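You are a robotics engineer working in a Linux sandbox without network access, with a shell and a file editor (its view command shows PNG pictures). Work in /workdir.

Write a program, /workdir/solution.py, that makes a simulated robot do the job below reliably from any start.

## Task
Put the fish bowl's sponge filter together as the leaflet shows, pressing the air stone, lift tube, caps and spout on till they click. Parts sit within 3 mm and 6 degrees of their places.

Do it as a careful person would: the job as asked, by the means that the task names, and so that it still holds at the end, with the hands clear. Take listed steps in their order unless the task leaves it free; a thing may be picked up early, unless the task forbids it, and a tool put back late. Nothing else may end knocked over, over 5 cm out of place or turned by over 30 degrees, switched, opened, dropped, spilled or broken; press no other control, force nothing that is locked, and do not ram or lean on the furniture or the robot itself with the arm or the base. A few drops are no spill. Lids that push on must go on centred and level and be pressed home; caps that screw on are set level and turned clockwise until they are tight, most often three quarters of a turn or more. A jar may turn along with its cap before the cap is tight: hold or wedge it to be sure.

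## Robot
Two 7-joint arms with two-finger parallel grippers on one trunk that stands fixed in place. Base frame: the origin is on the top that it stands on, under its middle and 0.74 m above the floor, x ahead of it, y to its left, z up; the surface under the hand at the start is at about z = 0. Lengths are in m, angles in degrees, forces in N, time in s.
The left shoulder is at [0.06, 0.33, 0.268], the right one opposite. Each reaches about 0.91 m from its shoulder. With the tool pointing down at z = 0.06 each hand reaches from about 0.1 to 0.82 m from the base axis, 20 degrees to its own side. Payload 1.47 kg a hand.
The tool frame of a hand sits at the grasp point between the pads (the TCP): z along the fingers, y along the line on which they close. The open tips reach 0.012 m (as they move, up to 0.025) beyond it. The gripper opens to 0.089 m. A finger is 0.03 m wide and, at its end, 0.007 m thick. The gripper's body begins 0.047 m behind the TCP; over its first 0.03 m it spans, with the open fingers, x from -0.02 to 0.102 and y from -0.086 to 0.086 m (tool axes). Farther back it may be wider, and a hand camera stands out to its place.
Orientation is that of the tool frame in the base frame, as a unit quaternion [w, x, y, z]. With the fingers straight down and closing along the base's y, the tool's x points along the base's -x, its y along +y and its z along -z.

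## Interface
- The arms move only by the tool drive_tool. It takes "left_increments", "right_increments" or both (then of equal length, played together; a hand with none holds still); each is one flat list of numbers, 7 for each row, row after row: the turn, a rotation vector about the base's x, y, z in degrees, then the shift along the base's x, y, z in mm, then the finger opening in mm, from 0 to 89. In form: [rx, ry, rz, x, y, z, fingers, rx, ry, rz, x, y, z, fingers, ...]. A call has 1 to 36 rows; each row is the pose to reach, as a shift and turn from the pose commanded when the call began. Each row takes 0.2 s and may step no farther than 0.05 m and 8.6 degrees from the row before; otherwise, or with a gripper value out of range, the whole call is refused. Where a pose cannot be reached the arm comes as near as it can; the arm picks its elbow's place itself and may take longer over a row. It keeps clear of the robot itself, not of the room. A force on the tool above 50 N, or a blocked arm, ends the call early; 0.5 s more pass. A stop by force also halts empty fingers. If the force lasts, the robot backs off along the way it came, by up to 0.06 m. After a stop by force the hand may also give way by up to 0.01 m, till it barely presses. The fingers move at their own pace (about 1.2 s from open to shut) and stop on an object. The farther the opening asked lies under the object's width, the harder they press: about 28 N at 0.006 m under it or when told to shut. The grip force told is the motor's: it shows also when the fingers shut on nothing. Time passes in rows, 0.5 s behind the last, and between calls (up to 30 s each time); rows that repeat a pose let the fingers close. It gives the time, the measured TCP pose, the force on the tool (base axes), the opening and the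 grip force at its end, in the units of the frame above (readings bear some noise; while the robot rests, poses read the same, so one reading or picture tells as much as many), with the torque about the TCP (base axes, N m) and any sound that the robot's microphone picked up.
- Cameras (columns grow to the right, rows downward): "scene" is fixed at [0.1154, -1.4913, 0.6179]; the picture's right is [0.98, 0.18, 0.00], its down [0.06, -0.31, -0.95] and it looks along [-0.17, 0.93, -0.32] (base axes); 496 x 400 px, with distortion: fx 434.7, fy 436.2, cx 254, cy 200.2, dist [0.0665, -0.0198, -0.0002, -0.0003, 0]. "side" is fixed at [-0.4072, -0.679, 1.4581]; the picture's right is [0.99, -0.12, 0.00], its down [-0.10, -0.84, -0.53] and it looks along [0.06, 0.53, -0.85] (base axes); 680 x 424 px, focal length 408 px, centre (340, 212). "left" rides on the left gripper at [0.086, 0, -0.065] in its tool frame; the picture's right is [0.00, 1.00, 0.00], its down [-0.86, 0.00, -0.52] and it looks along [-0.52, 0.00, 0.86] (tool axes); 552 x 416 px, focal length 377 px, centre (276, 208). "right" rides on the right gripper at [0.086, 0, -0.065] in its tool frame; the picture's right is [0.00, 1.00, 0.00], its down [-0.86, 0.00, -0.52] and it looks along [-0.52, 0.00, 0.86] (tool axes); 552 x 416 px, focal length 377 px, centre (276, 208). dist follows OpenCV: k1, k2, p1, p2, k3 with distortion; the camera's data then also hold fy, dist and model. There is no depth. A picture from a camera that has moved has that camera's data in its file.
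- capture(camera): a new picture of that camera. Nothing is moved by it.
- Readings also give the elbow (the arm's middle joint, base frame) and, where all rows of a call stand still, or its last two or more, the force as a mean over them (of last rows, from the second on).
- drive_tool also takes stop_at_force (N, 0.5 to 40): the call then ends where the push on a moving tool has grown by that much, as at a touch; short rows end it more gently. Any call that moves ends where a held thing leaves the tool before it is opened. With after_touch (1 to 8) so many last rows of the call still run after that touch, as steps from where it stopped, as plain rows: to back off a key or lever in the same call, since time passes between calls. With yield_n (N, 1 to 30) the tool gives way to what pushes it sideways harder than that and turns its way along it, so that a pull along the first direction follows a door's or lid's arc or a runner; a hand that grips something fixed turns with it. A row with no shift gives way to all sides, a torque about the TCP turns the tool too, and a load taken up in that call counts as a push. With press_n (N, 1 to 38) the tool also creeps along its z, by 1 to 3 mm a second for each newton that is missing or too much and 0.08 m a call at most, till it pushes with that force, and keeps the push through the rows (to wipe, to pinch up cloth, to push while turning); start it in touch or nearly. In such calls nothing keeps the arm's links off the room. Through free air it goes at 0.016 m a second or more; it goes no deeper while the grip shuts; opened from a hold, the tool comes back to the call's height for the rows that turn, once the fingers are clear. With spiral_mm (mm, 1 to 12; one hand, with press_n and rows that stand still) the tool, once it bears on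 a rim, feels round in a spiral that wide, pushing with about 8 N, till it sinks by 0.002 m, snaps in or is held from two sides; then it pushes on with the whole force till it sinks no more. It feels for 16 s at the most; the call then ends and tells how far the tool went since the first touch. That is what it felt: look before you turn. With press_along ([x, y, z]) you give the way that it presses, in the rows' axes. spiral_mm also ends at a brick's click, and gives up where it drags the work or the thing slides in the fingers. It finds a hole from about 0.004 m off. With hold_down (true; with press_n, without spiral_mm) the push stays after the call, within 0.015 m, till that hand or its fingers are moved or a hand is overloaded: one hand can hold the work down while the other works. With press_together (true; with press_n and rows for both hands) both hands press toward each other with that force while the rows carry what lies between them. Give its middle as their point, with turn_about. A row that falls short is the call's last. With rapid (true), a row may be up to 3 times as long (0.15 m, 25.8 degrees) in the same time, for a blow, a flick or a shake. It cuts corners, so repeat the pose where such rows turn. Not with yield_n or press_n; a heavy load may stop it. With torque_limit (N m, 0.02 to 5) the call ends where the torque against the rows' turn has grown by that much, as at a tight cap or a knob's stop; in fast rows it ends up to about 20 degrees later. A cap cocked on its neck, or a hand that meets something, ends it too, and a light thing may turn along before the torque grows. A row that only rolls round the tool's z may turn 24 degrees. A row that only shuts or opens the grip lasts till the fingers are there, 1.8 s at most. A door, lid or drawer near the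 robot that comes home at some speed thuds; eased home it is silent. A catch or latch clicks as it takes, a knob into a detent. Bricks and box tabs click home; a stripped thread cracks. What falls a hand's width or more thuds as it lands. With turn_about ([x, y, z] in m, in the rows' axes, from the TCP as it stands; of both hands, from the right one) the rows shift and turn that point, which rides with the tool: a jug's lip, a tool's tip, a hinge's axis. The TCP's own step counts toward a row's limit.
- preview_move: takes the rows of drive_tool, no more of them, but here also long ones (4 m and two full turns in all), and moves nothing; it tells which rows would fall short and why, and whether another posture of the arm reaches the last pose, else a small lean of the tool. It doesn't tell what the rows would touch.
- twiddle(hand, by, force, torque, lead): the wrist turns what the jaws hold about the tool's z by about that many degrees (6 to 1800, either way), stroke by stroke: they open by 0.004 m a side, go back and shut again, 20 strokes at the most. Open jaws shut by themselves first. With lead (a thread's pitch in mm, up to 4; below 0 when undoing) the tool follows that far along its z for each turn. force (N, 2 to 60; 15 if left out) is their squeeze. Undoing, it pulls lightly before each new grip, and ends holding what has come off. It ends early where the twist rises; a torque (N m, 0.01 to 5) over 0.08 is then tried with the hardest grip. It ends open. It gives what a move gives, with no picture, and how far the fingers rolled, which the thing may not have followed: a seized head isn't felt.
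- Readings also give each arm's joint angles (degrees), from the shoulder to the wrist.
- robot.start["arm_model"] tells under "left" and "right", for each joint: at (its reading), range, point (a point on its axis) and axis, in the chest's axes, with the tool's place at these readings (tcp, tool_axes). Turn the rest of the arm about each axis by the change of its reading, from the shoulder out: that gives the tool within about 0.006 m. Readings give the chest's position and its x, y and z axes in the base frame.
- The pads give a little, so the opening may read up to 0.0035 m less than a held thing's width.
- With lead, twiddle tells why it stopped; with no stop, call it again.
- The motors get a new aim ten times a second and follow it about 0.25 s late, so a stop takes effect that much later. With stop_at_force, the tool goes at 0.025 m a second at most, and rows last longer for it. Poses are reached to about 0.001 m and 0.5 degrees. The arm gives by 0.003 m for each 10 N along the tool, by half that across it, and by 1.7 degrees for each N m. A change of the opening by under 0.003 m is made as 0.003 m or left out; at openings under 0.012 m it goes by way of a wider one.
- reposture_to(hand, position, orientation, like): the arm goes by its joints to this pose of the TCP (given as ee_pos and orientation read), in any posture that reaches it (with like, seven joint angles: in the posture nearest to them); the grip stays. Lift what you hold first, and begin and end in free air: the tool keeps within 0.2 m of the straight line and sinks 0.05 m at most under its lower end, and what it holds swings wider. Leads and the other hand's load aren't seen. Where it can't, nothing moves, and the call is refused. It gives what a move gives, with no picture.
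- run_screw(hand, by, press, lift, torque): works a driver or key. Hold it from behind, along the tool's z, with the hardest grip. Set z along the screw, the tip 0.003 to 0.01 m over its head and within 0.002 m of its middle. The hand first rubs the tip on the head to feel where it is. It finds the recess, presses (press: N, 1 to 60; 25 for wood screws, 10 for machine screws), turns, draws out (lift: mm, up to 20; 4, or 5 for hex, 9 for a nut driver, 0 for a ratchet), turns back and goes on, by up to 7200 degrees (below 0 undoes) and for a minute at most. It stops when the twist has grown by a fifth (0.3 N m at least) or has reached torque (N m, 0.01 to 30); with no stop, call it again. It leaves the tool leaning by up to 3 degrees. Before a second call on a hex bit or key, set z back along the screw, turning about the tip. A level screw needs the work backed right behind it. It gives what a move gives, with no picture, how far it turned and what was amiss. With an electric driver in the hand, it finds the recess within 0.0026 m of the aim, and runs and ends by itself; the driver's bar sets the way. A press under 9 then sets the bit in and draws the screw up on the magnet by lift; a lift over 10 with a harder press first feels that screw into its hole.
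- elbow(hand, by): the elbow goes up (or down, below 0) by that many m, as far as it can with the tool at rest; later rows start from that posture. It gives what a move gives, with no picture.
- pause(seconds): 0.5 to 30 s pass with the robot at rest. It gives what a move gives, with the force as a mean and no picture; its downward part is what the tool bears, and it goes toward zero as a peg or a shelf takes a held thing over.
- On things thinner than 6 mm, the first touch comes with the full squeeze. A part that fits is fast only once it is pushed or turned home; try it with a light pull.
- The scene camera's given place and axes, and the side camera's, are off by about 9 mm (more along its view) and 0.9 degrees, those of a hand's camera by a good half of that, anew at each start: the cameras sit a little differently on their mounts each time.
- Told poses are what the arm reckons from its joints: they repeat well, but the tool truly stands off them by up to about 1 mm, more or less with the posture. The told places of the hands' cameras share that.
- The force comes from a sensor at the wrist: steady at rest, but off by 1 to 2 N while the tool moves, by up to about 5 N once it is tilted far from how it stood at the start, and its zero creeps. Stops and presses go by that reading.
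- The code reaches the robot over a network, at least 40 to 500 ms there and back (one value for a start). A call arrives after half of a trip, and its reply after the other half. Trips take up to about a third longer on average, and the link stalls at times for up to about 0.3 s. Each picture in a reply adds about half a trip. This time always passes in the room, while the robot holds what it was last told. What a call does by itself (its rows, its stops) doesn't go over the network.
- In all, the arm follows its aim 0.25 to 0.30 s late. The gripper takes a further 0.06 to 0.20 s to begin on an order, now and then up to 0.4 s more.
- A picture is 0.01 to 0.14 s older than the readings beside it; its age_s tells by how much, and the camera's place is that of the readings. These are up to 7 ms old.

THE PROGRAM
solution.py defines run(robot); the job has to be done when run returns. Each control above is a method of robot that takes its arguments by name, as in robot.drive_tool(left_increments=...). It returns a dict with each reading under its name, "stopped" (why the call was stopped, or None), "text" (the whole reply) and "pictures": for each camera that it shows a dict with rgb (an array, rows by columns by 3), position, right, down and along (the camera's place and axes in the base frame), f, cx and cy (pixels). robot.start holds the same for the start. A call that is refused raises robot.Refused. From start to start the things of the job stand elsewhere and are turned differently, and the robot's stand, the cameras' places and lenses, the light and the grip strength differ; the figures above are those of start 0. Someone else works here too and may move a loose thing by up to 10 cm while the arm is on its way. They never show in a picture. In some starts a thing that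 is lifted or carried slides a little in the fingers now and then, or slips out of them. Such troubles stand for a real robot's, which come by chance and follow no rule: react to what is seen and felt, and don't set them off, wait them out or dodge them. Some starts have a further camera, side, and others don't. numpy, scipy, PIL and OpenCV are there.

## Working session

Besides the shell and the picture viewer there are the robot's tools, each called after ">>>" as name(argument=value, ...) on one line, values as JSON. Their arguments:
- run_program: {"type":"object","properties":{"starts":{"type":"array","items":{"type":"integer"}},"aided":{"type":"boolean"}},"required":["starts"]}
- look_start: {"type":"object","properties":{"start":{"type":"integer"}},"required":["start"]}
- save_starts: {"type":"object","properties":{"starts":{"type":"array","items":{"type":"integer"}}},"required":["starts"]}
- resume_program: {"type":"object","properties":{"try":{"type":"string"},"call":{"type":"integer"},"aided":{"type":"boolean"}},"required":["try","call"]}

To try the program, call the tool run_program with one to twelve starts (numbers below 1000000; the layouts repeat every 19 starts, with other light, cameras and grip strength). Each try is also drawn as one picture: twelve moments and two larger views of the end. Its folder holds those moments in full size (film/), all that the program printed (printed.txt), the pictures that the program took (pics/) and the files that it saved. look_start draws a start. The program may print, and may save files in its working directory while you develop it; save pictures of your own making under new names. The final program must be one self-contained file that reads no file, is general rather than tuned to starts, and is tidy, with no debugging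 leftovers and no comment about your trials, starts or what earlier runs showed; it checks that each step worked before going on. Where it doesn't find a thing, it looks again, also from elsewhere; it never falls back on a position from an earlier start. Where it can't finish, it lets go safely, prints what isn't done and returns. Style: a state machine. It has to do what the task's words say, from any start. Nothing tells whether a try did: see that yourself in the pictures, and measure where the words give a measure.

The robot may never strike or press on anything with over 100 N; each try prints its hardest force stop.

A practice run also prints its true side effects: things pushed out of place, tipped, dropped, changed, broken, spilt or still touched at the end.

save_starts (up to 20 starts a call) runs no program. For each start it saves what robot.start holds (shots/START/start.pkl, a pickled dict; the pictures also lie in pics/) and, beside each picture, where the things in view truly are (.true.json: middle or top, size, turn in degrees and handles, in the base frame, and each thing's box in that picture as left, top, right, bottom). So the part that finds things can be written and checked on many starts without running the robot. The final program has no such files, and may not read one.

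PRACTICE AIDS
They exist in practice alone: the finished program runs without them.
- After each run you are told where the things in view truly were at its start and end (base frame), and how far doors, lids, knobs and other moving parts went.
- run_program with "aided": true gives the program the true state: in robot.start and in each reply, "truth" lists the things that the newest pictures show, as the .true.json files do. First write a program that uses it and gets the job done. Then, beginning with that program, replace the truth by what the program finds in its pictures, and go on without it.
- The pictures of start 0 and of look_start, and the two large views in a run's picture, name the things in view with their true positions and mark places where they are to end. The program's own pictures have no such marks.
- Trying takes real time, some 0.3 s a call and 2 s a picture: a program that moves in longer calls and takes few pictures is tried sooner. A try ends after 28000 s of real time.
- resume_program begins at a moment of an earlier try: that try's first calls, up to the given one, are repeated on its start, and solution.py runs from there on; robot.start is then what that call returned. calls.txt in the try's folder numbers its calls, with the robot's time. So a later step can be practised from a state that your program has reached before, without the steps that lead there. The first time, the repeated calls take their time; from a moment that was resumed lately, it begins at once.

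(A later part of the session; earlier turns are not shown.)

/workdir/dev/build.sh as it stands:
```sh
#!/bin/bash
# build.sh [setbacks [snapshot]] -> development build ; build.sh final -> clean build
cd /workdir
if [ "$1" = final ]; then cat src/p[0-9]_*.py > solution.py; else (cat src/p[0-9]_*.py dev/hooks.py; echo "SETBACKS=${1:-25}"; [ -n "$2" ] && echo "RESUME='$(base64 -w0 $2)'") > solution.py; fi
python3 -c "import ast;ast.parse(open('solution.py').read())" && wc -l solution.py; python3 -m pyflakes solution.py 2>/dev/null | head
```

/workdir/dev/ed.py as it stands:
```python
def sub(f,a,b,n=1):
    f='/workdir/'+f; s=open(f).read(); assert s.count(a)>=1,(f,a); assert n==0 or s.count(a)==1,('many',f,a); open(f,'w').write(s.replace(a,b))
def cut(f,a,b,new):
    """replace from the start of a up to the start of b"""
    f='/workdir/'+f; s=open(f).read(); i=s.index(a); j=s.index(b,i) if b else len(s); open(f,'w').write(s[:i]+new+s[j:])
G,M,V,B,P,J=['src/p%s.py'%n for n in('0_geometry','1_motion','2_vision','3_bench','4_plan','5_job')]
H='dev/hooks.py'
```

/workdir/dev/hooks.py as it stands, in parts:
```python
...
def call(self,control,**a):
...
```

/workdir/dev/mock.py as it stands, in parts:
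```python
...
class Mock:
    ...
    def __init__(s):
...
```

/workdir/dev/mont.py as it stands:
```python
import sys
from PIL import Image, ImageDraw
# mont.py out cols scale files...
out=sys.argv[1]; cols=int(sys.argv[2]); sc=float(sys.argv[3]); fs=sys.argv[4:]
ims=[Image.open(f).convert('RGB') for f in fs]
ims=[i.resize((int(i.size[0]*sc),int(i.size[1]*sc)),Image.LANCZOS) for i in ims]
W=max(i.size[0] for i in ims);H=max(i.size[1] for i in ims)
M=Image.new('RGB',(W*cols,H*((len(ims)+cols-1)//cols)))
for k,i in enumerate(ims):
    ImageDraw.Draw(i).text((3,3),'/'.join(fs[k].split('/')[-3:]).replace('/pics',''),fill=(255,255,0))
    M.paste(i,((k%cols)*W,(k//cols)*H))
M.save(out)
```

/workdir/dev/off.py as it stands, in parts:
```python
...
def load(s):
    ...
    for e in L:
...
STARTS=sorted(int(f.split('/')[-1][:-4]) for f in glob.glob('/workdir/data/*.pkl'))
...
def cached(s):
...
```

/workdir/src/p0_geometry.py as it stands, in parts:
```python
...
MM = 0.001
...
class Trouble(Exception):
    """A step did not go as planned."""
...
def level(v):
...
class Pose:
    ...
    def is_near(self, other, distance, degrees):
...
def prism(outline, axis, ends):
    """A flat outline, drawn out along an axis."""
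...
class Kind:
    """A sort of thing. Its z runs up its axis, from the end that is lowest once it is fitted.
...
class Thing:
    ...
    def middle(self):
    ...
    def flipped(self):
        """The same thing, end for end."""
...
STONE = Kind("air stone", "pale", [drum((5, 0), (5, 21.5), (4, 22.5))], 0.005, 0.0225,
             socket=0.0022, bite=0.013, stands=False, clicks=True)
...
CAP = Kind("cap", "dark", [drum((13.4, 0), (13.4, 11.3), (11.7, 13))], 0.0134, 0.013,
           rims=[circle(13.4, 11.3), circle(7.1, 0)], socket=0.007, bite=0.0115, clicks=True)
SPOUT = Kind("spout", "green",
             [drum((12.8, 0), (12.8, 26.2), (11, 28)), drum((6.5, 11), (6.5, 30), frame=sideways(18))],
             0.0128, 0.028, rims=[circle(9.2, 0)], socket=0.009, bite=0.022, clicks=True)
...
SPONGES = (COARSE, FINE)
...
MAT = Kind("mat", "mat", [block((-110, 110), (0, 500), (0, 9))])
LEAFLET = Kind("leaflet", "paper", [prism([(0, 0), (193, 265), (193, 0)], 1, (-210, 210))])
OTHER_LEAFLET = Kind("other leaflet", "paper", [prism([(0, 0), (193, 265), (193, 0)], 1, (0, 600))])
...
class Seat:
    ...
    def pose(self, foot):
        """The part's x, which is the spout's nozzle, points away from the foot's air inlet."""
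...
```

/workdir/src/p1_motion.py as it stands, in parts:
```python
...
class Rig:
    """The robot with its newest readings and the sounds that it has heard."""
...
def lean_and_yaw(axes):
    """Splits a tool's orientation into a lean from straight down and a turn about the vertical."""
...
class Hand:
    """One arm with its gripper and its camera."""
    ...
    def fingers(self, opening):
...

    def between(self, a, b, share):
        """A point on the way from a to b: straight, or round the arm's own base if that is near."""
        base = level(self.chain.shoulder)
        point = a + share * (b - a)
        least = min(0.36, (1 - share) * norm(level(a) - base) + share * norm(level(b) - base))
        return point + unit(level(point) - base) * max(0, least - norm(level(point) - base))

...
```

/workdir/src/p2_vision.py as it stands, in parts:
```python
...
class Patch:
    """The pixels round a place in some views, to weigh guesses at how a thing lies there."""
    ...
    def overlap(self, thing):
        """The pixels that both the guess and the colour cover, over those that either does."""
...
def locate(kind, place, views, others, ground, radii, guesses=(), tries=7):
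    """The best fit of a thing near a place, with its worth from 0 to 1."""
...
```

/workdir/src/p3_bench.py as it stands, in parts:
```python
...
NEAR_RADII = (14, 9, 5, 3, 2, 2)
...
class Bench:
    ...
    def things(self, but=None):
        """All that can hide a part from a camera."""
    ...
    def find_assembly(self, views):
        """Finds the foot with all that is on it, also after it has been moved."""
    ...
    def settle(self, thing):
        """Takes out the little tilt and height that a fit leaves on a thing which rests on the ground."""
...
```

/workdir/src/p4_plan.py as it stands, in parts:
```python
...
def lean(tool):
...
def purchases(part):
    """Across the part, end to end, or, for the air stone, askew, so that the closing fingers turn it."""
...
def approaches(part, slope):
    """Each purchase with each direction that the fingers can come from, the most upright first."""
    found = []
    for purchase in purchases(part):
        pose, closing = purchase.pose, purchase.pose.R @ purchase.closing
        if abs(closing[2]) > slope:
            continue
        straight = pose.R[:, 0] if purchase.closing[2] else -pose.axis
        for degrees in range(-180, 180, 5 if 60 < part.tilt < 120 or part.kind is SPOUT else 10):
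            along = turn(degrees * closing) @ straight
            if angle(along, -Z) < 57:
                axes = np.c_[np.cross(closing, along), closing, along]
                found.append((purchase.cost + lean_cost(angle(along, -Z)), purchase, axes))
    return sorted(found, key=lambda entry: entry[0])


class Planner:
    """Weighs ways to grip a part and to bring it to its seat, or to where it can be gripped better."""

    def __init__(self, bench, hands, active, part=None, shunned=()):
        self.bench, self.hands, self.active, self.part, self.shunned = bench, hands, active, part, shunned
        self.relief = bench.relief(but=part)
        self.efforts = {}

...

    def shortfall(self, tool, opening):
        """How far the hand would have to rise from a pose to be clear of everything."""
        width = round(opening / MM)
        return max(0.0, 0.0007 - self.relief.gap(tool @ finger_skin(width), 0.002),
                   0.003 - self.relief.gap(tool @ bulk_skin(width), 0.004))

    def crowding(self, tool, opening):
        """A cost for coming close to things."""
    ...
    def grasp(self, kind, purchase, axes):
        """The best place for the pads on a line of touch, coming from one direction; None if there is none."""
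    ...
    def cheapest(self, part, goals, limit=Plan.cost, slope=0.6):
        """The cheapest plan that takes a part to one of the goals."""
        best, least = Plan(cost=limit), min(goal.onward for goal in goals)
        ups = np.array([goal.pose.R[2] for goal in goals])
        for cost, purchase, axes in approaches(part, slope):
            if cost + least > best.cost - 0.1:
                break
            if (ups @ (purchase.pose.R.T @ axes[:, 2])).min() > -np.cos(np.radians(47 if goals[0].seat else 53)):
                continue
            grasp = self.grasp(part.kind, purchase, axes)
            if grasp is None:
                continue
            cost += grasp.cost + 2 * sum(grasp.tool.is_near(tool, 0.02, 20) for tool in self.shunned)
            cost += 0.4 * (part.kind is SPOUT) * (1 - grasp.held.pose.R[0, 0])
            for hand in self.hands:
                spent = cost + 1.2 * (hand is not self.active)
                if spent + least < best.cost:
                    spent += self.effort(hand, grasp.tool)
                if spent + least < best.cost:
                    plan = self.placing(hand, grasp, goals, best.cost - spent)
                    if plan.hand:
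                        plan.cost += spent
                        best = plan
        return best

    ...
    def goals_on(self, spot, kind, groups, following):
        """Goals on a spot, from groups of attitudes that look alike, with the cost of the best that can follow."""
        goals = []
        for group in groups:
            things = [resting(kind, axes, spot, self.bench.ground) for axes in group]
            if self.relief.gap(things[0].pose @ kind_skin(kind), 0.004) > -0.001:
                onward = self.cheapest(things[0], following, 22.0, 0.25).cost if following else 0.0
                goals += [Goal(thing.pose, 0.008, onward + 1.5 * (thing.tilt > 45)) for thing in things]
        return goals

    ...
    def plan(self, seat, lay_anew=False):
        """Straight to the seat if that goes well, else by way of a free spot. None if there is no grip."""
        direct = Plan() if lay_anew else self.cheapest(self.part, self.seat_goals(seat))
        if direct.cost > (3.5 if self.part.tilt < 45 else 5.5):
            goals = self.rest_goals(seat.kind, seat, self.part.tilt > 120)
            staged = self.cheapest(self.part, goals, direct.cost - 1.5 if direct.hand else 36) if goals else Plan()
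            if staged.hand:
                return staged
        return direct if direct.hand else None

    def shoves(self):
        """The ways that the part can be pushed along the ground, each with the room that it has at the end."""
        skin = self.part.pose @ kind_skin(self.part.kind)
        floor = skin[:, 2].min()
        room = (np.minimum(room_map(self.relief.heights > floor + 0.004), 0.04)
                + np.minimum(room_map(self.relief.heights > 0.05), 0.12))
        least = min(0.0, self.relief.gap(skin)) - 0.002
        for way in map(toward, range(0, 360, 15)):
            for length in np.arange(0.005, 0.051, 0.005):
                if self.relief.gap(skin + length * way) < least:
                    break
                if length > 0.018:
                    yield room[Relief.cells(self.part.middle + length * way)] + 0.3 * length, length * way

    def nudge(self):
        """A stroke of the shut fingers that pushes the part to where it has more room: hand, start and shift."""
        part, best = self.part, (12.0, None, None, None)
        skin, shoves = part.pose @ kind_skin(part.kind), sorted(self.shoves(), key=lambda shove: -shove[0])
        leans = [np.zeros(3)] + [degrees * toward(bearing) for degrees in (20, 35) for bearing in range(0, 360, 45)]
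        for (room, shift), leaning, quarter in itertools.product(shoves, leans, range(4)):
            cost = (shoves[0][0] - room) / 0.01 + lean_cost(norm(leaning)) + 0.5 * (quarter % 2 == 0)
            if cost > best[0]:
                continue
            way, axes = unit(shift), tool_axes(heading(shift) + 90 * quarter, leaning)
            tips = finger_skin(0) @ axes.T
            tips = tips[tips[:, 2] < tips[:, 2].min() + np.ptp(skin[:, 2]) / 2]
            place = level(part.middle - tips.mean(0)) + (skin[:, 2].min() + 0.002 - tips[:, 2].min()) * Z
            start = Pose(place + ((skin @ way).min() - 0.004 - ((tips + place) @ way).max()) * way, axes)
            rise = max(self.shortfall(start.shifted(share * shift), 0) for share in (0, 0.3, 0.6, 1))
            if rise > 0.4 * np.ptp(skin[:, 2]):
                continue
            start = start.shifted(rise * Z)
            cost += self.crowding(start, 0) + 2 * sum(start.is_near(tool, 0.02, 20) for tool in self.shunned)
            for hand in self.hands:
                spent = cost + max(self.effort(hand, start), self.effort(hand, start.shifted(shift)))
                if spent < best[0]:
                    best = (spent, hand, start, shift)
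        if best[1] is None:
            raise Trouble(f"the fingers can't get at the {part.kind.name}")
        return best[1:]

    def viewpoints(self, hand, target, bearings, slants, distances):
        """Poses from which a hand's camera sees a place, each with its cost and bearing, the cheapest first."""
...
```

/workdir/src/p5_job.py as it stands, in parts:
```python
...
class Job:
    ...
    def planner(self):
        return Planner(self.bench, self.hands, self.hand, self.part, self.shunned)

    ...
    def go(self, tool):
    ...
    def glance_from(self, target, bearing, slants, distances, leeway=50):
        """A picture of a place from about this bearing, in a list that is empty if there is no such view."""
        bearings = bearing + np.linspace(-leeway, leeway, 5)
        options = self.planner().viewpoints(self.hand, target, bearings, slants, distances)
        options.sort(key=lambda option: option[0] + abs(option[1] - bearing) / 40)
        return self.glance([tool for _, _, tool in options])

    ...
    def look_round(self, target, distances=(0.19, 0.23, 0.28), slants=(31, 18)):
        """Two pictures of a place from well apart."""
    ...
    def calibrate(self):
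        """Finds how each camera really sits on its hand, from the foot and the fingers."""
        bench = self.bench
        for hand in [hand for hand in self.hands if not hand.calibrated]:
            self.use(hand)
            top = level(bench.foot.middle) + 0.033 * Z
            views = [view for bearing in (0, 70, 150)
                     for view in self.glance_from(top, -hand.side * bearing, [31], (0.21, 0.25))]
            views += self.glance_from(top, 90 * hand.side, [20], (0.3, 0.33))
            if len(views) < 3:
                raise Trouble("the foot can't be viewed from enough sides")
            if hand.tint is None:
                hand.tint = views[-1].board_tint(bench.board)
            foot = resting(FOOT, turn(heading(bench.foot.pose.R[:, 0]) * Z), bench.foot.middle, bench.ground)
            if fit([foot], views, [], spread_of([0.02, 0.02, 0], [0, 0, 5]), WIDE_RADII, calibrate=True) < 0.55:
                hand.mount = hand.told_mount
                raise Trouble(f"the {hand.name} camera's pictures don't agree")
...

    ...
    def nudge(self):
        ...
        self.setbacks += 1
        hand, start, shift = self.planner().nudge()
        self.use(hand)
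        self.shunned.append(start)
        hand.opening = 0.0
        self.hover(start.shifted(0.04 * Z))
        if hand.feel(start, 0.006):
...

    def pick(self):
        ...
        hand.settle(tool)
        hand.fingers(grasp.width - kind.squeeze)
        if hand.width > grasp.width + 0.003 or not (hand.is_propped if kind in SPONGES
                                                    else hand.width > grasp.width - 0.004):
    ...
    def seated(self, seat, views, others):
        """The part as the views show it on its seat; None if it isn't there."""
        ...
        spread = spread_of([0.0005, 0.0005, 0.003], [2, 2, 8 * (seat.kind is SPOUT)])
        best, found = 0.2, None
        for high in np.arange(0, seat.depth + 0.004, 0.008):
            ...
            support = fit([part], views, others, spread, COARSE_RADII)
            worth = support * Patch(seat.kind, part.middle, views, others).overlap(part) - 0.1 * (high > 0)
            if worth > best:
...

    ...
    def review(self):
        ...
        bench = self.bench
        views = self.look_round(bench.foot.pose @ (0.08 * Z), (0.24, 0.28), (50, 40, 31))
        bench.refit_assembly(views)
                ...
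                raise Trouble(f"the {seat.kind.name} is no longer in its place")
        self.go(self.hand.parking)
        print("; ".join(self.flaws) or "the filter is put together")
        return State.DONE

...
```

```bash
cd /workdir && cat > /tmp/c1.py <<'E'
exec(open('/workdir/dev/v2.py').read().split("if __name__")[0])
st=pickle.load(open(sorted(glob.glob('/workdir/shots/*/start.pkl'))[0],'rb'))
for s in map(int,sys.argv[1:]) if sys.argv[1:] else STARTS:
    L,H,b=cached(s); b.pending=[]; rig=Rig(types.SimpleNamespace(start=st)); hands=[Hand(rig,'right'),Hand(rig,'left')]; b.sorted_out=False; b.loose=[]; b.holders=[]
    for h in hands:
        pl=Planner(b,hands,h); top=level(b.foot.middle)+0.033*Z
        o=pl.viewpoints(h,top,range(-180,180,20),[31,20],(0.21,0.25,0.3))
        best={}
        for c,be,t in o: best.setdefault(be,c)
        print(s,h.name[0],b.foot.pose.p[:2].round(2),' '.join('%d:%.1f'%(k,best[k]) for k in sorted(best)))
E
OMP_NUM_THREADS=1 python3 /tmp/c1.py 15 0 7 2 12
```

```text
15 r [ 0.28 -0.08] -180:0.8 -160:1.6 -100:1.5 -80:0.7 -60:0.5 0:0.5 20:0.0 40:0.0 60:0.0 80:0.0 100:0.5 160:0.5
15 l [ 0.28 -0.08] -180:0.0 -160:0.0 -140:0.0 -120:0.0 -100:0.0 -80:0.0 -60:0.0 -40:0.0 -20:0.0 0:0.0 20:0.0 40:0.0 60:0.0 80:0.3 100:1.3 140:1.1 160:0.1
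0 r [0.33 0.02] -180:0.0 -160:0.5 -140:1.6 -100:0.8 -80:0.0 -60:0.0 -40:0.0 -20:0.0 0:0.0 20:0.0 40:0.0 60:0.0 80:0.0 100:0.0 120:0.0 140:0.0 160:0.0
0 l [0.33 0.02] -180:0.0 -160:0.0 -140:0.0 -120:0.0 -100:0.0 -80:0.0 -60:0.0 -40:0.0 -20:0.0 0:0.0 20:0.0 40:0.0 60:0.0 80:0.0 100:0.6 120:1.7 160:0.7
7 r [0.38 0.13] -180:0.0 -160:0.4 -140:1.5 -100:1.0 -80:0.0 -60:0.0 -40:0.0 -20:0.0 0:0.0 20:0.0 40:0.0 60:0.0 80:0.0 100:0.0 120:0.0 140:0.0 160:0.0
7 l [0.38 0.13] -180:0.5 -160:0.0 -140:0.0 -120:0.0 -100:0.0 -80:0.0 -60:0.0 -40:0.0 -20:0.0 0:0.0 20:0.0 40:0.0 60:0.0 80:0.0 100:0.0 120:0.8 160:1.6
2 r [0.28 0.07] -180:0.0 -160:0.1 -140:1.1 -100:1.3 -80:0.2 -60:0.0 -40:0.0 -20:0.0 0:0.0 20:0.0 40:0.0 60:0.0 80:0.0 100:0.0 120:0.0 140:0.0 160:0.0
2 l [0.28 0.07] -180:0.8 -160:0.5 -120:1.0 -100:0.0 -80:0.0 -60:0.0 -40:0.0 -20:0.0 0:0.0 20:1.0 60:0.5 80:0.7 100:1.5 160:1.6
12 r [ 0.38 -0.02] -180:0.0 -160:1.0 -120:1.4 -100:0.3 -80:0.0 -60:0.0 -40:0.0 -20:0.0 0:0.0 20:0.0 40:0.0 60:0.0 80:0.0 100:0.0 120:0.0 140:0.0 160:0.0
12 l [ 0.38 -0.02] -180:0.0 -160:0.0 -140:0.0 -120:0.0 -100:0.0 -80:0.0 -60:0.0 -40:0.0 -20:0.0 0:0.0 20:0.0 40:0.0 60:0.0 80:0.0 100:0.6 120:1.6 160:0.8
```

```bash
cd /workdir && cat /tmp/s2.py; python3 /tmp/s2.py 2>&1 | head -70 | cut -c1-220; cat runs/025_start7/printed.txt | head -60 | cut -c1-200
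```

```text
import re,glob
for f in sorted(glob.glob('/workdir/runs/02[14]_start*/log.txt')):
    L=open(f).read().split('\n'); o=[]
    for i,l in enumerate(L):
        if l.startswith('PICK') and 'sponge' in l:
            blk=[]; j=i+1
            while j<len(L) and not re.match('THREAD|INSPECT|SURVEY|GIVE|END',L[j]): blk.append(L[j]); j+=1
            m=[re.search(r'w([\d.]+) g([\d.]+)',x) for x in blk if ' n3 d[0.0, 0.0, 0.0]' in x]
            if m: o.append(l.split('] ')[1][0]+'%s/%s'%(m[0][1],m[0][2])+('!!' if any('left the tool' in x for x in blk) else ''))
    print(f[14:25],' '.join(o))
021_start0/ c34.0/5.1 c29.6/16.4 f34.4/4.7 f34.0/4.9
021_start10 c34.4/5.1 c34.7/4.6 f34.4/4.0 f34.4/3.9
021_start12 c34.3/5.3!! c34.3/4.6 c34.3/4.1 f34.7/4.3!! f34.3/3.6 f34.3/3.8
021_start13 c34.8/4.3 c34.3/5.5
021_start2/ c29.6/17.6
021_start4/ c34.7/5.0 c34.3/5.0 f34.3/5.2 f34.3/4.5
021_start5/ c34.8/5.5!! c34.3/5.0 c34.1/4.9 f34.1/3.9 f34.3/4.1
021_start9/ c34.8/5.9 c34.8/4.9 c34.8/4.7 f34.8/5.6 f35.1/5.4
024_start11 c35.3/4.3 c34.7/4.8 f35.3/4.9 f34.7/5.2
024_start14 c35.2/5.2 c34.8/5.5 f34.8/5.6 f34.8/5.1
024_start15 
024_start16 c34.5/6.6 c34.8/5.4 f34.8/5.5 f34.8/6.1 f35.1/6.2
024_start17 c32.3/0.1 c34.7/5.3 c34.7/4.7 f34.3/4.3 f34.7/5.0
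024_start18 c34.8/5.5 c35.2/5.3 f35.2/5.6 f34.8/4.8
024_start2/ c34.3/6.1 c33.5/11.2!! c34.1/4.6 f34.3/6.0 f34.3/4.5
024_start6/ c34.8/3.7 c34.3/4.3 f34.3/4.9!! f34.0/4.9 f34.3/3.6 f34.0/4.3 f34.0/4.8 f34.0/3.9 f34.3/4.0 f34.3/4.1 f34.0/4.5 f34.3/4.3 f34.0/4.4 f34.3/3.8
024_start7/ c34.7/5.3 c35.4/5.5 f34.3/5.3 f33.7/8.8!!
024_start8/ c34.3/6.2 c34.8/5.0 f34.8/4.8 f34.3/3.0
start [ 366.8 -131.5   49.1] 0.0388 13.6 [-0.4, 0.2, -0.2] None [([0.368, -0.13, 0.025], 0)]
pause [ 366.8 -131.6   49.1] 0.0347 6.6 [-0.3, 0.4, -0.8] None [([0.368, -0.13, 0.025], 0)]
up [ 366.7 -131.7   52. ] 0.0347 6.1 [-0.5, 0.6, -1.0] None [([0.368, -0.13, 0.028], 0)]
up [ 366.6 -131.5   56.1] 0.0347 5.9 [-0.3, 0.6, -1.0] None [([0.368, -0.13, 0.032], 0)]
up [ 367.4 -131.2   60.5] 0.0347 5.8 [-0.1, 0.5, -1.1] None [([0.368, -0.13, 0.036], 0)]
up [ 366.5 -131.4   64.8] 0.0347 6.7 [-0.4, 0.6, -1.1] None [([0.368, -0.13, 0.04], 0)]
up [ 366.8 -131.5   69.1] 0.0347 6.5 [-0.3, 0.0, -1.1] None [([0.368, -0.13, 0.044], 0)]
up [ 366.5 -131.3   72.6] 0.0347 5.7 [-0.3, 0.6, -1.2] None [([0.368, -0.13, 0.048], 0)]
```

```bash
cd /workdir && grep -v '^      #' runs/024_start7/log.txt | grep -v '    fit\|overlap\|hollow\|repost' | sed -n 1,75p | cut -c1-170
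```

```text
SURVEY  [t 0 call 0 pic 0 left] 
CALIBRATE  [t 20 call 15 pic 3 right] 
SORT_OUT  [t 71 call 43 pic 11 left] 
    loose [('strain', [0.36, 0.23]), ('lift t', [0.42, 0.02]), ('strain', [0.42, 0.23]), ('coarse', [0.37, 0.35]), ('coarse', [0.23, 0.36]), ('fine s', [0.37, -0.13]), ('
CHOOSE  [t 71 call 43 pic 11 left] 
INSPECT  [t 71 call 43 pic 11 left] air stone
    locate air stone [483.1, 282.5, 6.4] tilt 92 worth 0.87
    truth [([485.0, 283.0, 5.0], 91, -65.0)]
PLAN  [t 99 call 59 pic 15 left] air stone
NUDGE  [t 99 call 59 pic 15 left] air stone
INSPECT  [t 135 call 67 pic 15 left] air stone
    locate air stone [483.0, 282.7, 7.0] tilt 89 worth 0.86
    truth [([485.0, 283.0, 5.0], 91, -65.0)]
PLAN  [t 160 call 82 pic 19 left] air stone
    plan right rest[0.3, 0.06]90 cost 15.1 g2.4 w10+14 lean 10/10 yaw 1/-120 fall 0 held [4.0, 0.0, 22.8] cpu 12.4
PICK  [t 160 call 82 pic 19 left] air stone
  TROUBLE the fingers met something on their way round the air stone
RECOVER  [t 196 call 92 pic 20 right] air stone
SURVEY  [t 196 call 92 pic 20 right] air stone
SORT_OUT  [t 208 call 102 pic 23 right] air stone
    loose [('strain', [0.36, 0.23]), ('lift t', [0.42, 0.02]), ('strain', [0.42, 0.23]), ('coarse', [0.37, 0.35]), ('coarse', [0.23, 0.36]), ('fine s', [0.37, -0.13]), ('
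CHOOSE  [t 208 call 102 pic 23 right] air stone
INSPECT  [t 208 call 102 pic 23 right] air stone
    locate air stone [483.4, 282.8, 6.4] tilt 91 worth 0.89
    truth [([485.0, 283.0, 5.0], 91, -65.0)]
PLAN  [t 240 call 117 pic 27 left] air stone
NUDGE  [t 240 call 117 pic 27 left] air stone
INSPECT  [t 268 call 123 pic 27 left] air stone
    locate air stone [483.4, 282.7, 6.8] tilt 91 worth 0.85
    truth [([485.0, 283.0, 5.0], 91, -65.0)]
PLAN  [t 284 call 136 pic 31 left] air stone
    plan right rest[0.28, -0.1]90 cost 17.1 g2.4 w10+14 lean 10/10 yaw 0/-150 fall 0 held [4.0, -0.0, 22.8] cpu 12.1
PICK  [t 284 call 136 pic 31 left] air stone
  TROUBLE the fingers met something on their way round the air stone
RECOVER  [t 325 call 148 pic 32 right] air stone
SURVEY  [t 325 call 148 pic 32 right] air stone
SORT_OUT  [t 338 call 158 pic 35 right] air stone
    loose [('strain', [0.36, 0.23]), ('lift t', [0.42, 0.02]), ('strain', [0.42, 0.23]), ('coarse', [0.37, 0.35]), ('coarse', [0.23, 0.36]), ('fine s', [0.37, -0.13]), ('
CHOOSE  [t 338 call 158 pic 35 right] air stone
INSPECT  [t 338 call 158 pic 35 right] air stone
    locate air stone [483.0, 282.9, 6.1] tilt 90 worth 0.84
    truth [([485.0, 283.0, 5.0], 91, -65.0)]
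PLAN  [t 369 call 173 pic 39 left] air stone
    plan right rest[0.28, -0.1]90 cost 19.1 g2.4 w10+14 lean 10/10 yaw 0/-150 fall 0 held [4.0, 0.0, 22.8] cpu 11.9
PICK  [t 369 call 173 pic 39 left] air stone
  TROUBLE the fingers met something on their way round the air stone
RECOVER  [t 406 call 184 pic 40 right] air stone
SURVEY  [t 406 call 184 pic 40 right] air stone
SORT_OUT  [t 418 call 194 pic 43 right] air stone
    loose [('strain', [0.36, 0.23]), ('lift t', [0.42, 0.02]), ('strain', [0.42, 0.23]), ('coarse', [0.37, 0.35]), ('coarse', [0.23, 0.36]), ('fine s', [0.37, -0.13]), ('
CHOOSE  [t 418 call 194 pic 43 right] air stone
INSPECT  [t 418 call 194 pic 43 right] air stone
    locate air stone [483.0, 283.1, 6.2] tilt 91 worth 0.88
    truth [([485.0, 283.0, 5.0], 91, -65.0)]
PLAN  [t 450 call 209 pic 47 left] air stone
NUDGE  [t 450 call 209 pic 47 left] air stone
INSPECT  [t 482 call 215 pic 47 left] air stone
    locate air stone [483.1, 282.9, 6.5] tilt 91 worth 0.87
    truth [([485.0, 283.0, 5.0], 91, -65.0)]
PLAN  [t 500 call 228 pic 51 left] air stone
    plan right rest[0.28, -0.1]90 cost 21.2 g2.4 w10+14 lean 10/10 yaw 0/-150 fall 0 held [4.0, -0.0, 22.8] cpu 12.4
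PICK  [t 500 call 228 pic 51 left] air stone
  TROUBLE the fingers met something on their way round the air stone
RECOVER  [t 544 call 242 pic 52 right] air stone
SURVEY  [t 544 call 242 pic 52 right] air stone
SORT_OUT  [t 557 call 252 pic 55 right] air stone
    loose [('strain', [0.36, 0.23]), ('lift t', [0.42, 0.02]), ('strain', [0.42, 0.23]), ('coarse', [0.37, 0.35]), ('coarse', [0.23, 0.36]), ('fine s', [0.37, -0.13]), ('
CHOOSE  [t 557 call 252 pic 55 right] air stone
INSPECT  [t 557 call 252 pic 55 right] air stone
    locate air stone [483.1, 282.9, 6.2] tilt 91 worth 0.84
    truth [([485.0, 283.0, 5.0], 91, -65.0)]
PLAN  [t 588 call 267 pic 59 left] air stone
    plan right rest[0.28, -0.1]90 cost 23.2 g2.4 w10+14 lean 10/10 yaw 0/-150 fall 0 held [4.0, -0.0, 22.8] cpu 12.4
PICK  [t 588 call 267 pic 59 left] air stone
  TROUBLE the fingers met something on their way round the air stone
```

```bash
cd /workdir && python3 dev/mont.py /tmp/m.jpg 2 1.0 runs/024_start7/ov/011.jpg runs/024_start7/ov/012.jpg runs/024_start7/ov/013.jpg runs/024_start7/ov/019.jpg && cat shots/7/pics/*scene*.true.json 2>/dev/null | python3 -c "
import json,sys
d=json.load(sys.stdin)
for t in (d if isinstance(d,list) else d['things']): print({k:v for k,v in t.items() if k not in('box',)})" | cut -c1-200 | head -30
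```

```text
{'name': 'strainer tube', 'centre': [0.415, 0.23, 0.055], 'size': [0.019, 0.019, 0.091], 'yaw': -90.0, 'tilt': 0, 'foot_top_z': [0.009, 0.1]}
{'name': 'coarse filter sponge', 'centre': [0.227, 0.361, 0.02], 'size': [0.045, 0.045, 0.031], 'yaw': 95.0, 'tilt': 13, 'foot_top_z': [-0.002, 0.041]}
{'name': 'fine filter sponge', 'centre': [0.369, -0.131, 0.025], 'size': [0.045, 0.045, 0.031], 'yaw': -118.0, 'tilt': 0, 'foot_top_z': [0.009, 0.04]}
{'name': 'strainer tube', 'centre': [0.355, 0.23, 0.055], 'size': [0.019, 0.019, 0.091], 'yaw': -90.0, 'tilt': 0, 'foot_top_z': [0.009, 0.1]}
{'name': 'coarse filter sponge', 'centre': [0.369, 0.35, 0.025], 'size': [0.045, 0.045, 0.031], 'yaw': 95.0, 'tilt': 0, 'foot_top_z': [0.009, 0.04]}
{'name': 'fine filter sponge', 'centre': [0.231, 0.191, 0.02], 'size': [0.045, 0.045, 0.031], 'yaw': 26.0, 'tilt': 14, 'foot_top_z': [-0.002, 0.043]}
{'name': 'air stone', 'centre': [0.485, 0.283, 0.005], 'size': [0.01, 0.01, 0.022], 'yaw': -65.0, 'tilt': 91, 'foot_top_z': [-0.002, 0.013]}
{'name': 'lift tube', 'centre': [0.415, 0.02, 0.058], 'size': [0.019, 0.019, 0.098], 'yaw': -90.0, 'tilt': 0, 'foot_top_z': [0.009, 0.107]}
{'name': 'filter spout', 'centre': [0.219, -0.093, 0.011], 'size': [0.026, 0.043, 0.028], 'yaw': -92.0, 'tilt': 90, 'foot_top_z': [-0.006, 0.028]}
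{'name': 'strainer cap', 'centre': [0.3, 0.107, 0.016], 'size': [0.027, 0.027, 0.013], 'yaw': 86.0, 'tilt': 0, 'foot_top_z': [0.009, 0.022]}
{'name': 'strainer cap', 'centre': [0.468, 0.35, 0.016], 'size': [0.027, 0.027, 0.013], 'yaw': -158.0, 'tilt': 0, 'foot_top_z': [0.009, 0.022]}
{'name': 'candle cup', 'centre': [0.44, 0.445, 0.026], 'size': [0.03, 0.03, 0.034], 'yaw': -90.0, 'tilt': 0, 'foot_top_z': [0.009, 0.043]}
{'name': 'candle cup', 'centre': [0.36, 0.445, 0.026], 'size': [0.03, 0.03, 0.034], 'yaw': -90.0, 'tilt': 0, 'foot_top_z': [0.009, 0.043]}
{'name': 'filter foot', 'centre': [0.386, 0.125, 0.028], 'size': [0.114, 0.076, 0.038], 'yaw': -90.0, 'tilt': 0, 'foot_top_z': [0.009, 0.047]}
{'name': 'drip dish', 'centre': [0.45, 0.52, 0.016], 'size': [0.054, 0.054, 0.014], 'yaw': -90.0, 'tilt': 0, 'foot_top_z': [0.009, 0.023]}
{'name': 'drip dish', 'centre': [0.365, 0.52, 0.016], 'size': [0.054, 0.054, 0.014], 'yaw': -90.0, 'tilt': 0, 'foot_top_z': [0.009, 0.023]}
```

View /tmp/m.jpg

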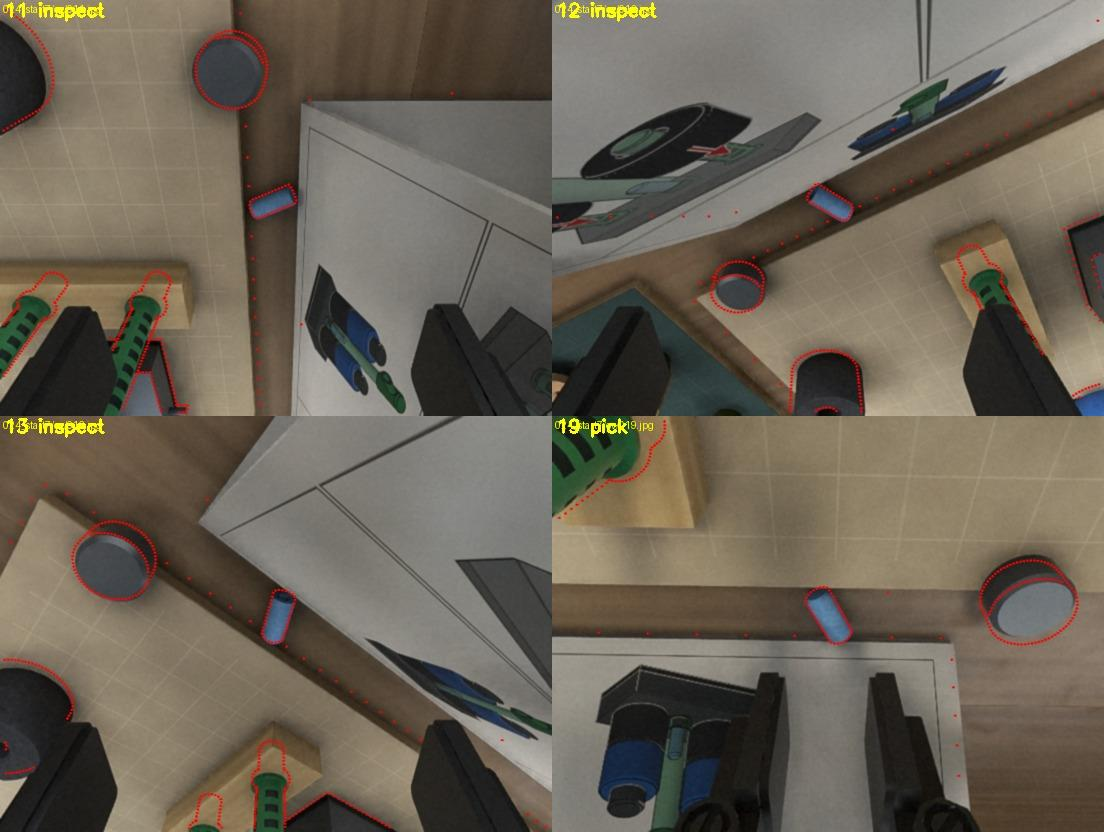

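```bash
cd /workdir && cat > /tmp/e1.py <<'E'
exec(open('/workdir/dev/ed.py').read())
# leaflet margin
sub(G,'LEAFLET = Kind("leaflet", "paper", [prism([(0, 0), (193, 265), (193, 0)], 1, (-210, 210))])','LEAFLET = Kind("leaflet", "paper", [prism([(-2, 0), (191, 265), (191, 0)], 1, (-210, 210))])')
# calibration views
sub(J,'''            views = [view for bearing in (0, 70, 150)
                     for view in self.glance_from(top, -hand.side * bearing, [31], (0.21, 0.25))]
            views += self.glance_from(top, 90 * hand.side, [20], (0.3, 0.33))
''','''            leeway = min(90, 45 + 15 * self.setbacks)
            views = [view for bearing in (0, 70, 150)
                     for view in self.glance_from(top, -hand.side * bearing, (31, 20), (0.21, 0.25, 0.29), leeway)]
            views += self.glance_from(top, 90 * hand.side, (20, 10), (0.3, 0.33, 0.26), leeway)
''')
sub(J,"bearings = bearing + np.linspace(-leeway, leeway, 5)","bearings = bearing + np.linspace(-leeway, leeway, 7)")
# both ends of a lying sponge
sub(P,'''    for purchase in purchases(part):
        pose, closing''','''    either_end = [part, part.flipped()] if part.kind in SPONGES and part.tilt > 60 else [part]
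    for purchase in itertools.chain(*map(purchases, either_end)):
        pose, closing''')
sub(P,'''def __init__(self, bench, hands, active, part=None, shunned=()):
        self.bench, self.hands, self.active, self.part, self.shunned = bench, hands, active, part, shunned
''','''def __init__(self, bench, hands, active, part=None, shunned=(), lays=0):
        self.bench, self.hands, self.active, self.part = bench, hands, active, part
        self.shunned, self.lays = shunned, lays
''')
sub(P,"onward + 1.5 * (thing.tilt > 45))","onward + (1.5 + self.lays) * (thing.tilt > 45))")
sub(P,"if direct.cost > (3.5 if self.part.tilt < 45 else 5.5):","if direct.cost > (3.5 if self.part.tilt < 45 else 5.5) + self.lays or not direct.hand:")
sub(J,"self.hand, self.part, self.shunned)","self.hand, self.part, self.shunned, self.lays)")
# shunning
sub(P,"            cost += grasp.cost + 2 * sum(grasp.tool.is_near(tool, 0.02, 20) for tool in self.shunned)\n","            cost += grasp.cost + self.reluctance(grasp.tool)\n")
sub(P,"    def shortfall(self, tool, opening):",'''    def reluctance(self, tool):
        """A cost for poses that have failed before; after two failures they are out."""
        failures = sum(tool.is_near(other, 0.02, 20) for other in self.shunned)
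        return 2.5 * failures if failures < 2 else np.inf

    def shortfall(self, tool, opening):''')
sub(P,"cost += self.crowding(start, 0) + 2 * sum(start.is_near(tool, 0.02, 20) for tool in self.shunned)","cost += 3 * self.crowding(start, 0) + rise / 0.002 + self.reluctance(start)")
sub(P,"for length in np.arange(0.005, 0.051, 0.005):","for length in np.arange(0.005, 0.081, 0.005):")
sub(P,"part, best = self.part, (12.0, None, None, None)","part, best = self.part, (18.0, None, None, None)")
sub(P,'''        if best[1] is None:
            raise Trouble(f"the fingers can't get at the {part.kind.name}")
        return best[1:]''','''        return best[1:]''')
sub(J,'''        hand, start, shift = self.planner().nudge()
''','''        hand, start, shift = self.planner().nudge()
        if hand is None:
            self.shunned = []
            raise Trouble(f"the fingers can't get at the {self.part.kind.name}")
''')
# steady grip
sub(M,'''    def between(self, a, b, share):''','''    def grip(self, opening):
        """Closes the fingers and waits till they are still; a sponge swings between them at first."""
        self.fingers(opening)
        for _ in range(4):
            width = self.width
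            self.rig.call("pause", seconds=1.0)
            if abs(self.width - width) < 0.0006:
                return

    def between(self, a, b, share):''')
sub(J,"        hand.fingers(grasp.width - kind.squeeze)\n        if hand.width","        hand.grip(grasp.width - kind.squeeze)\n        if hand.width")
# seated / review
sub(J,"best, found = 0.2, None","best, found = 0.23, None")
sub(J,"worth = support * Patch(seat.kind, part.middle, views, others).overlap(part) - 0.1 * (high > 0)","worth = support * (0.2 + 0.8 * Patch(seat.kind, part.middle, views, others).overlap(part)) - 0.1 * (high > 0)")
cut(J,"        views = self.look_round(bench.foot.pose @ (0.08 * Z), (0.24, 0.28)","        self.go(self.hand.parking)\n        print(\";",'''        doubtful = [seat for seat in self.seats if seat.kind in (CAP, SPOUT)]
        for distances, slants in (((0.24, 0.28), (50, 40, 31)), ((0.2, 0.24), (31, 18))):
            if doubtful:
                views = self.look_round(bench.foot.pose @ (0.08 * Z), distances, slants)
                bench.find_assembly(views)
                doubtful = [seat for seat in doubtful if not self.seated(seat, views, bench.things(but=seat.part))]
        for seat in doubtful:
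            bench.fitted.remove(seat.part)
            seat.part = None
        if doubtful:
            raise Trouble(f"the {doubtful[0].kind.name} is no longer in its place")
''')
E
python3 /tmp/e1.py && dev/build.sh && OMP_NUM_THREADS=1 timeout 500 python3 dev/p1.py 7 | head; grep -n "exec\|open(" dev/v2.py | head
```

```text
2406 solution.py
start 7
  air stone      [0.48 0.28] t 90 r rest[ 0.41 -0.08]90 cost 13.6 g2.9 w10+14 lean 15/15 yaw 1/-60 fall 0 12.6s
  air stone      [ 0.42 -0.09] t 90 r SEAT cost 4.5 g1.4 w10+14 lean 55/35 yaw -60/0 fall 0 0.4s
  lift tube      [0.41 0.02] t  0 r SEAT cost 0.0 g0.0 w18+14 lean 0/0 yaw 0/-180 fall 0 0.1s
  strainer tube  [0.35 0.23] t  0 r SEAT cost 0.4 g0.0 w14+14 lean 0/0 yaw 0/-90 fall 0 1.1s
  strainer tube  [0.41 0.23] t  0 r SEAT cost 0.7 g0.0 w14+14 lean 0/0 yaw 0/105 fall 0 1.6s
  coarse sponge  [0.37 0.35] t  0 r SEAT cost 1.0 g0.0 w45+14 lean 20/20 yaw 30/-90 fall 0 2.7s
  coarse sponge  [0.23 0.36] t 12 r SEAT cost 0.8 g0.0 w45+14 lean 9/20 yaw 150/105 fall 0 1.2s
  fine sponge    [0.23 0.19] t 13 r SEAT cost 0.3 g0.0 w45+14 lean 3/10 yaw 177/-90 fall 0 0.3s
  fine sponge    [ 0.37 -0.13] t  0 r SEAT cost 0.3 g0.0 w45+14 lean 0/0 yaw 150/-105 fall 0 0.7s
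1:exec(open('/workdir/dev/off.py').read())Traceback (most recent call last):
  File "/workdir/dev/p1.py", line 24, in <module>
    if len(sys.argv)==2 or p.cost>2 or act is hands[1]: print('  %-14s %s t%3.0f %s %s cost %.1f g%.1f w%.0f+%.0f lean %.0f/%.0f yaw %.0f/%.0f fall %.0f %.1fs'%(seat.kind.name,part.middle[:2].round(2),part.tilt,p.hand.name[0],'SEAT' if p.goal.seat else 'rest%s%d'%(p.goal.pose.p[:2].round(2),angle(p.goal.pose.axis,Z)),p.cost,g.cost,g.width/MM,(g.opening-g.width)/MM,lean(g.tool),lean(tl),lean_and_yaw(g.tool.R)[1],lean_and_yaw(tl.R)[1],p.fall/MM,time.time()-t0),flush=True)
                                                        ~~~~~^^^^^^^^^^^^^^^^^^^^^^^^^^^^^^^^^^^^^^^^^^^^^^^^^^^^^^^^^^^^^^^^^^^^^^^^^^^^^^^^^^^^^^^^^^^^^^^^^^^^^^^^^^^^^^^^^^^^^^^^^^^^^^^^^^^^^^^^^^^^^^^^^^^^^^^^^^^^^^^^^^^^^^^^^^^^^^^^^^^^^^^^^^^^^^^^^^^^^^^^^^^^^^^^^^^^^^^^^^^^^^^^^^^^^^^^^^^^^^^^^^^^^^^^^^^^^^^^^^^^^^^^^^^^^^^^^^^^^^^^^^^^^^^^^^^^^^^^^^^^^^^^^^^^^^^^^^^^^^^^^^^^^^^^^^^^^^^^^^^^^^^^^^^^^^^^^^^^^^^^^^^^^^^^^^^^^^^^^^^^^^^^^^^^^^^^^^^^^^^^^^^^^^^^^^^^^
BrokenPipeError: [Errno 32] Broken pipe
Exception ignored on flushing sys.stdout:
BrokenPipeError: [Errno 32] Broken pipe
```

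```bash
cd /workdir && grep -n "^INSPECT.*lift\|^PICK.*lift" runs/024_start14/log.txt runs/024_start17/log.txt runs/024_start2/log.txt
```

```text
runs/024_start14/log.txt:74:INSPECT  [t 264 call 122 pic 24 left] lift tube
runs/024_start14/log.txt:80:PICK  [t 275 call 128 pic 26 left] lift tube
runs/024_start17/log.txt:55:INSPECT  [t 157 call 89 pic 18 left] lift tube
runs/024_start17/log.txt:61:PICK  [t 165 call 95 pic 20 left] lift tube
runs/024_start2/log.txt:70:INSPECT  [t 207 call 111 pic 23 left] lift tube
runs/024_start2/log.txt:76:PICK  [t 216 call 117 pic 25 left] lift tube
```

```bash
cd /workdir && cat > /tmp/n1.py <<'E'
exec(open('/workdir/dev/v2.py').read().split("if __name__")[0])
st=pickle.load(open(sorted(glob.glob('/workdir/shots/*/start.pkl'))[0],'rb'))
for s in map(int,sys.argv[1:]):
    L,H,b=cached(s); b.pending=[]; rig=Rig(types.SimpleNamespace(start=st)); hands=[Hand(rig,'right'),Hand(rig,'left')]; b.sorted_out=True
    g=[t for t in b.loose if t.kind is STONE][0]
    es=[e for e in L if e['tag'].startswith('air stone')]; es=[e for e in es if e['hand']==es[-1]['hand']]; vs=[e['v'] for e in es]; g.pose=locate(g.kind,g.middle,vs[:2],b.things(g),b.ground,NEAR_RADII,[g])[0].pose; b.settle(g)
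    print(b.leaflets[0].kind is LEAFLET, g.middle.round(3))
    sh=[]
    for k in range(3):
        t0=time.time(); h,p,d=Planner(b,hands,hands[0],g,sh).nudge()
        if h is None: print('none'); break
        print(s,h.name,'lean %.0f'%lean(p),'yaw %.0f'%lean_and_yaw(p.R)[1],(d/MM).round(),(p.p/MM).round(1),round(time.time()-t0,1)); sh.append(p)
E
OMP_NUM_THREADS=1 python3 /tmp/n1.py 7; ls runs/024_start14/pics | sed -n 45,56p; python3 - <<'E'
import cv2,glob,numpy as np
ims=[]
for s,n in ((14,24),(14,25),(17,18),(2,23)):
    f=sorted(glob.glob(f'/workdir/runs/024_start{s}/pics/*.png')+glob.glob(f'/workdir/runs/024_start{s}/pics/*.jpg'))
    im=cv2.imread(f'/workdir/runs/024_start{s}/ov/{n:03d}.jpg'); ims.append(im[60:360,150:400])
cv2.imwrite('/tmp/m.jpg',cv2.resize(np.hstack(ims),None,fx=1.4,fy=1.4))
E
```

```text
True [0.483 0.283 0.005]
7 left lean 0 yaw 90 [ -0. -80.   0.] [483.2 311.   25.4] 4.4
7 left lean 0 yaw -90 [ -0. -80.   0.] [483.2 311.   25.4] 4.5
7 left lean 20 yaw -0 [ -0. -80.   0.] [479.9 298.2  33. ] 4.4
109_left.json
109_left.png
112_left.json
112_left.png
117_left.json
117_left.png
122_left.json
122_left.png
133_left.json
133_left.png
151_left.json
151_left.png
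```

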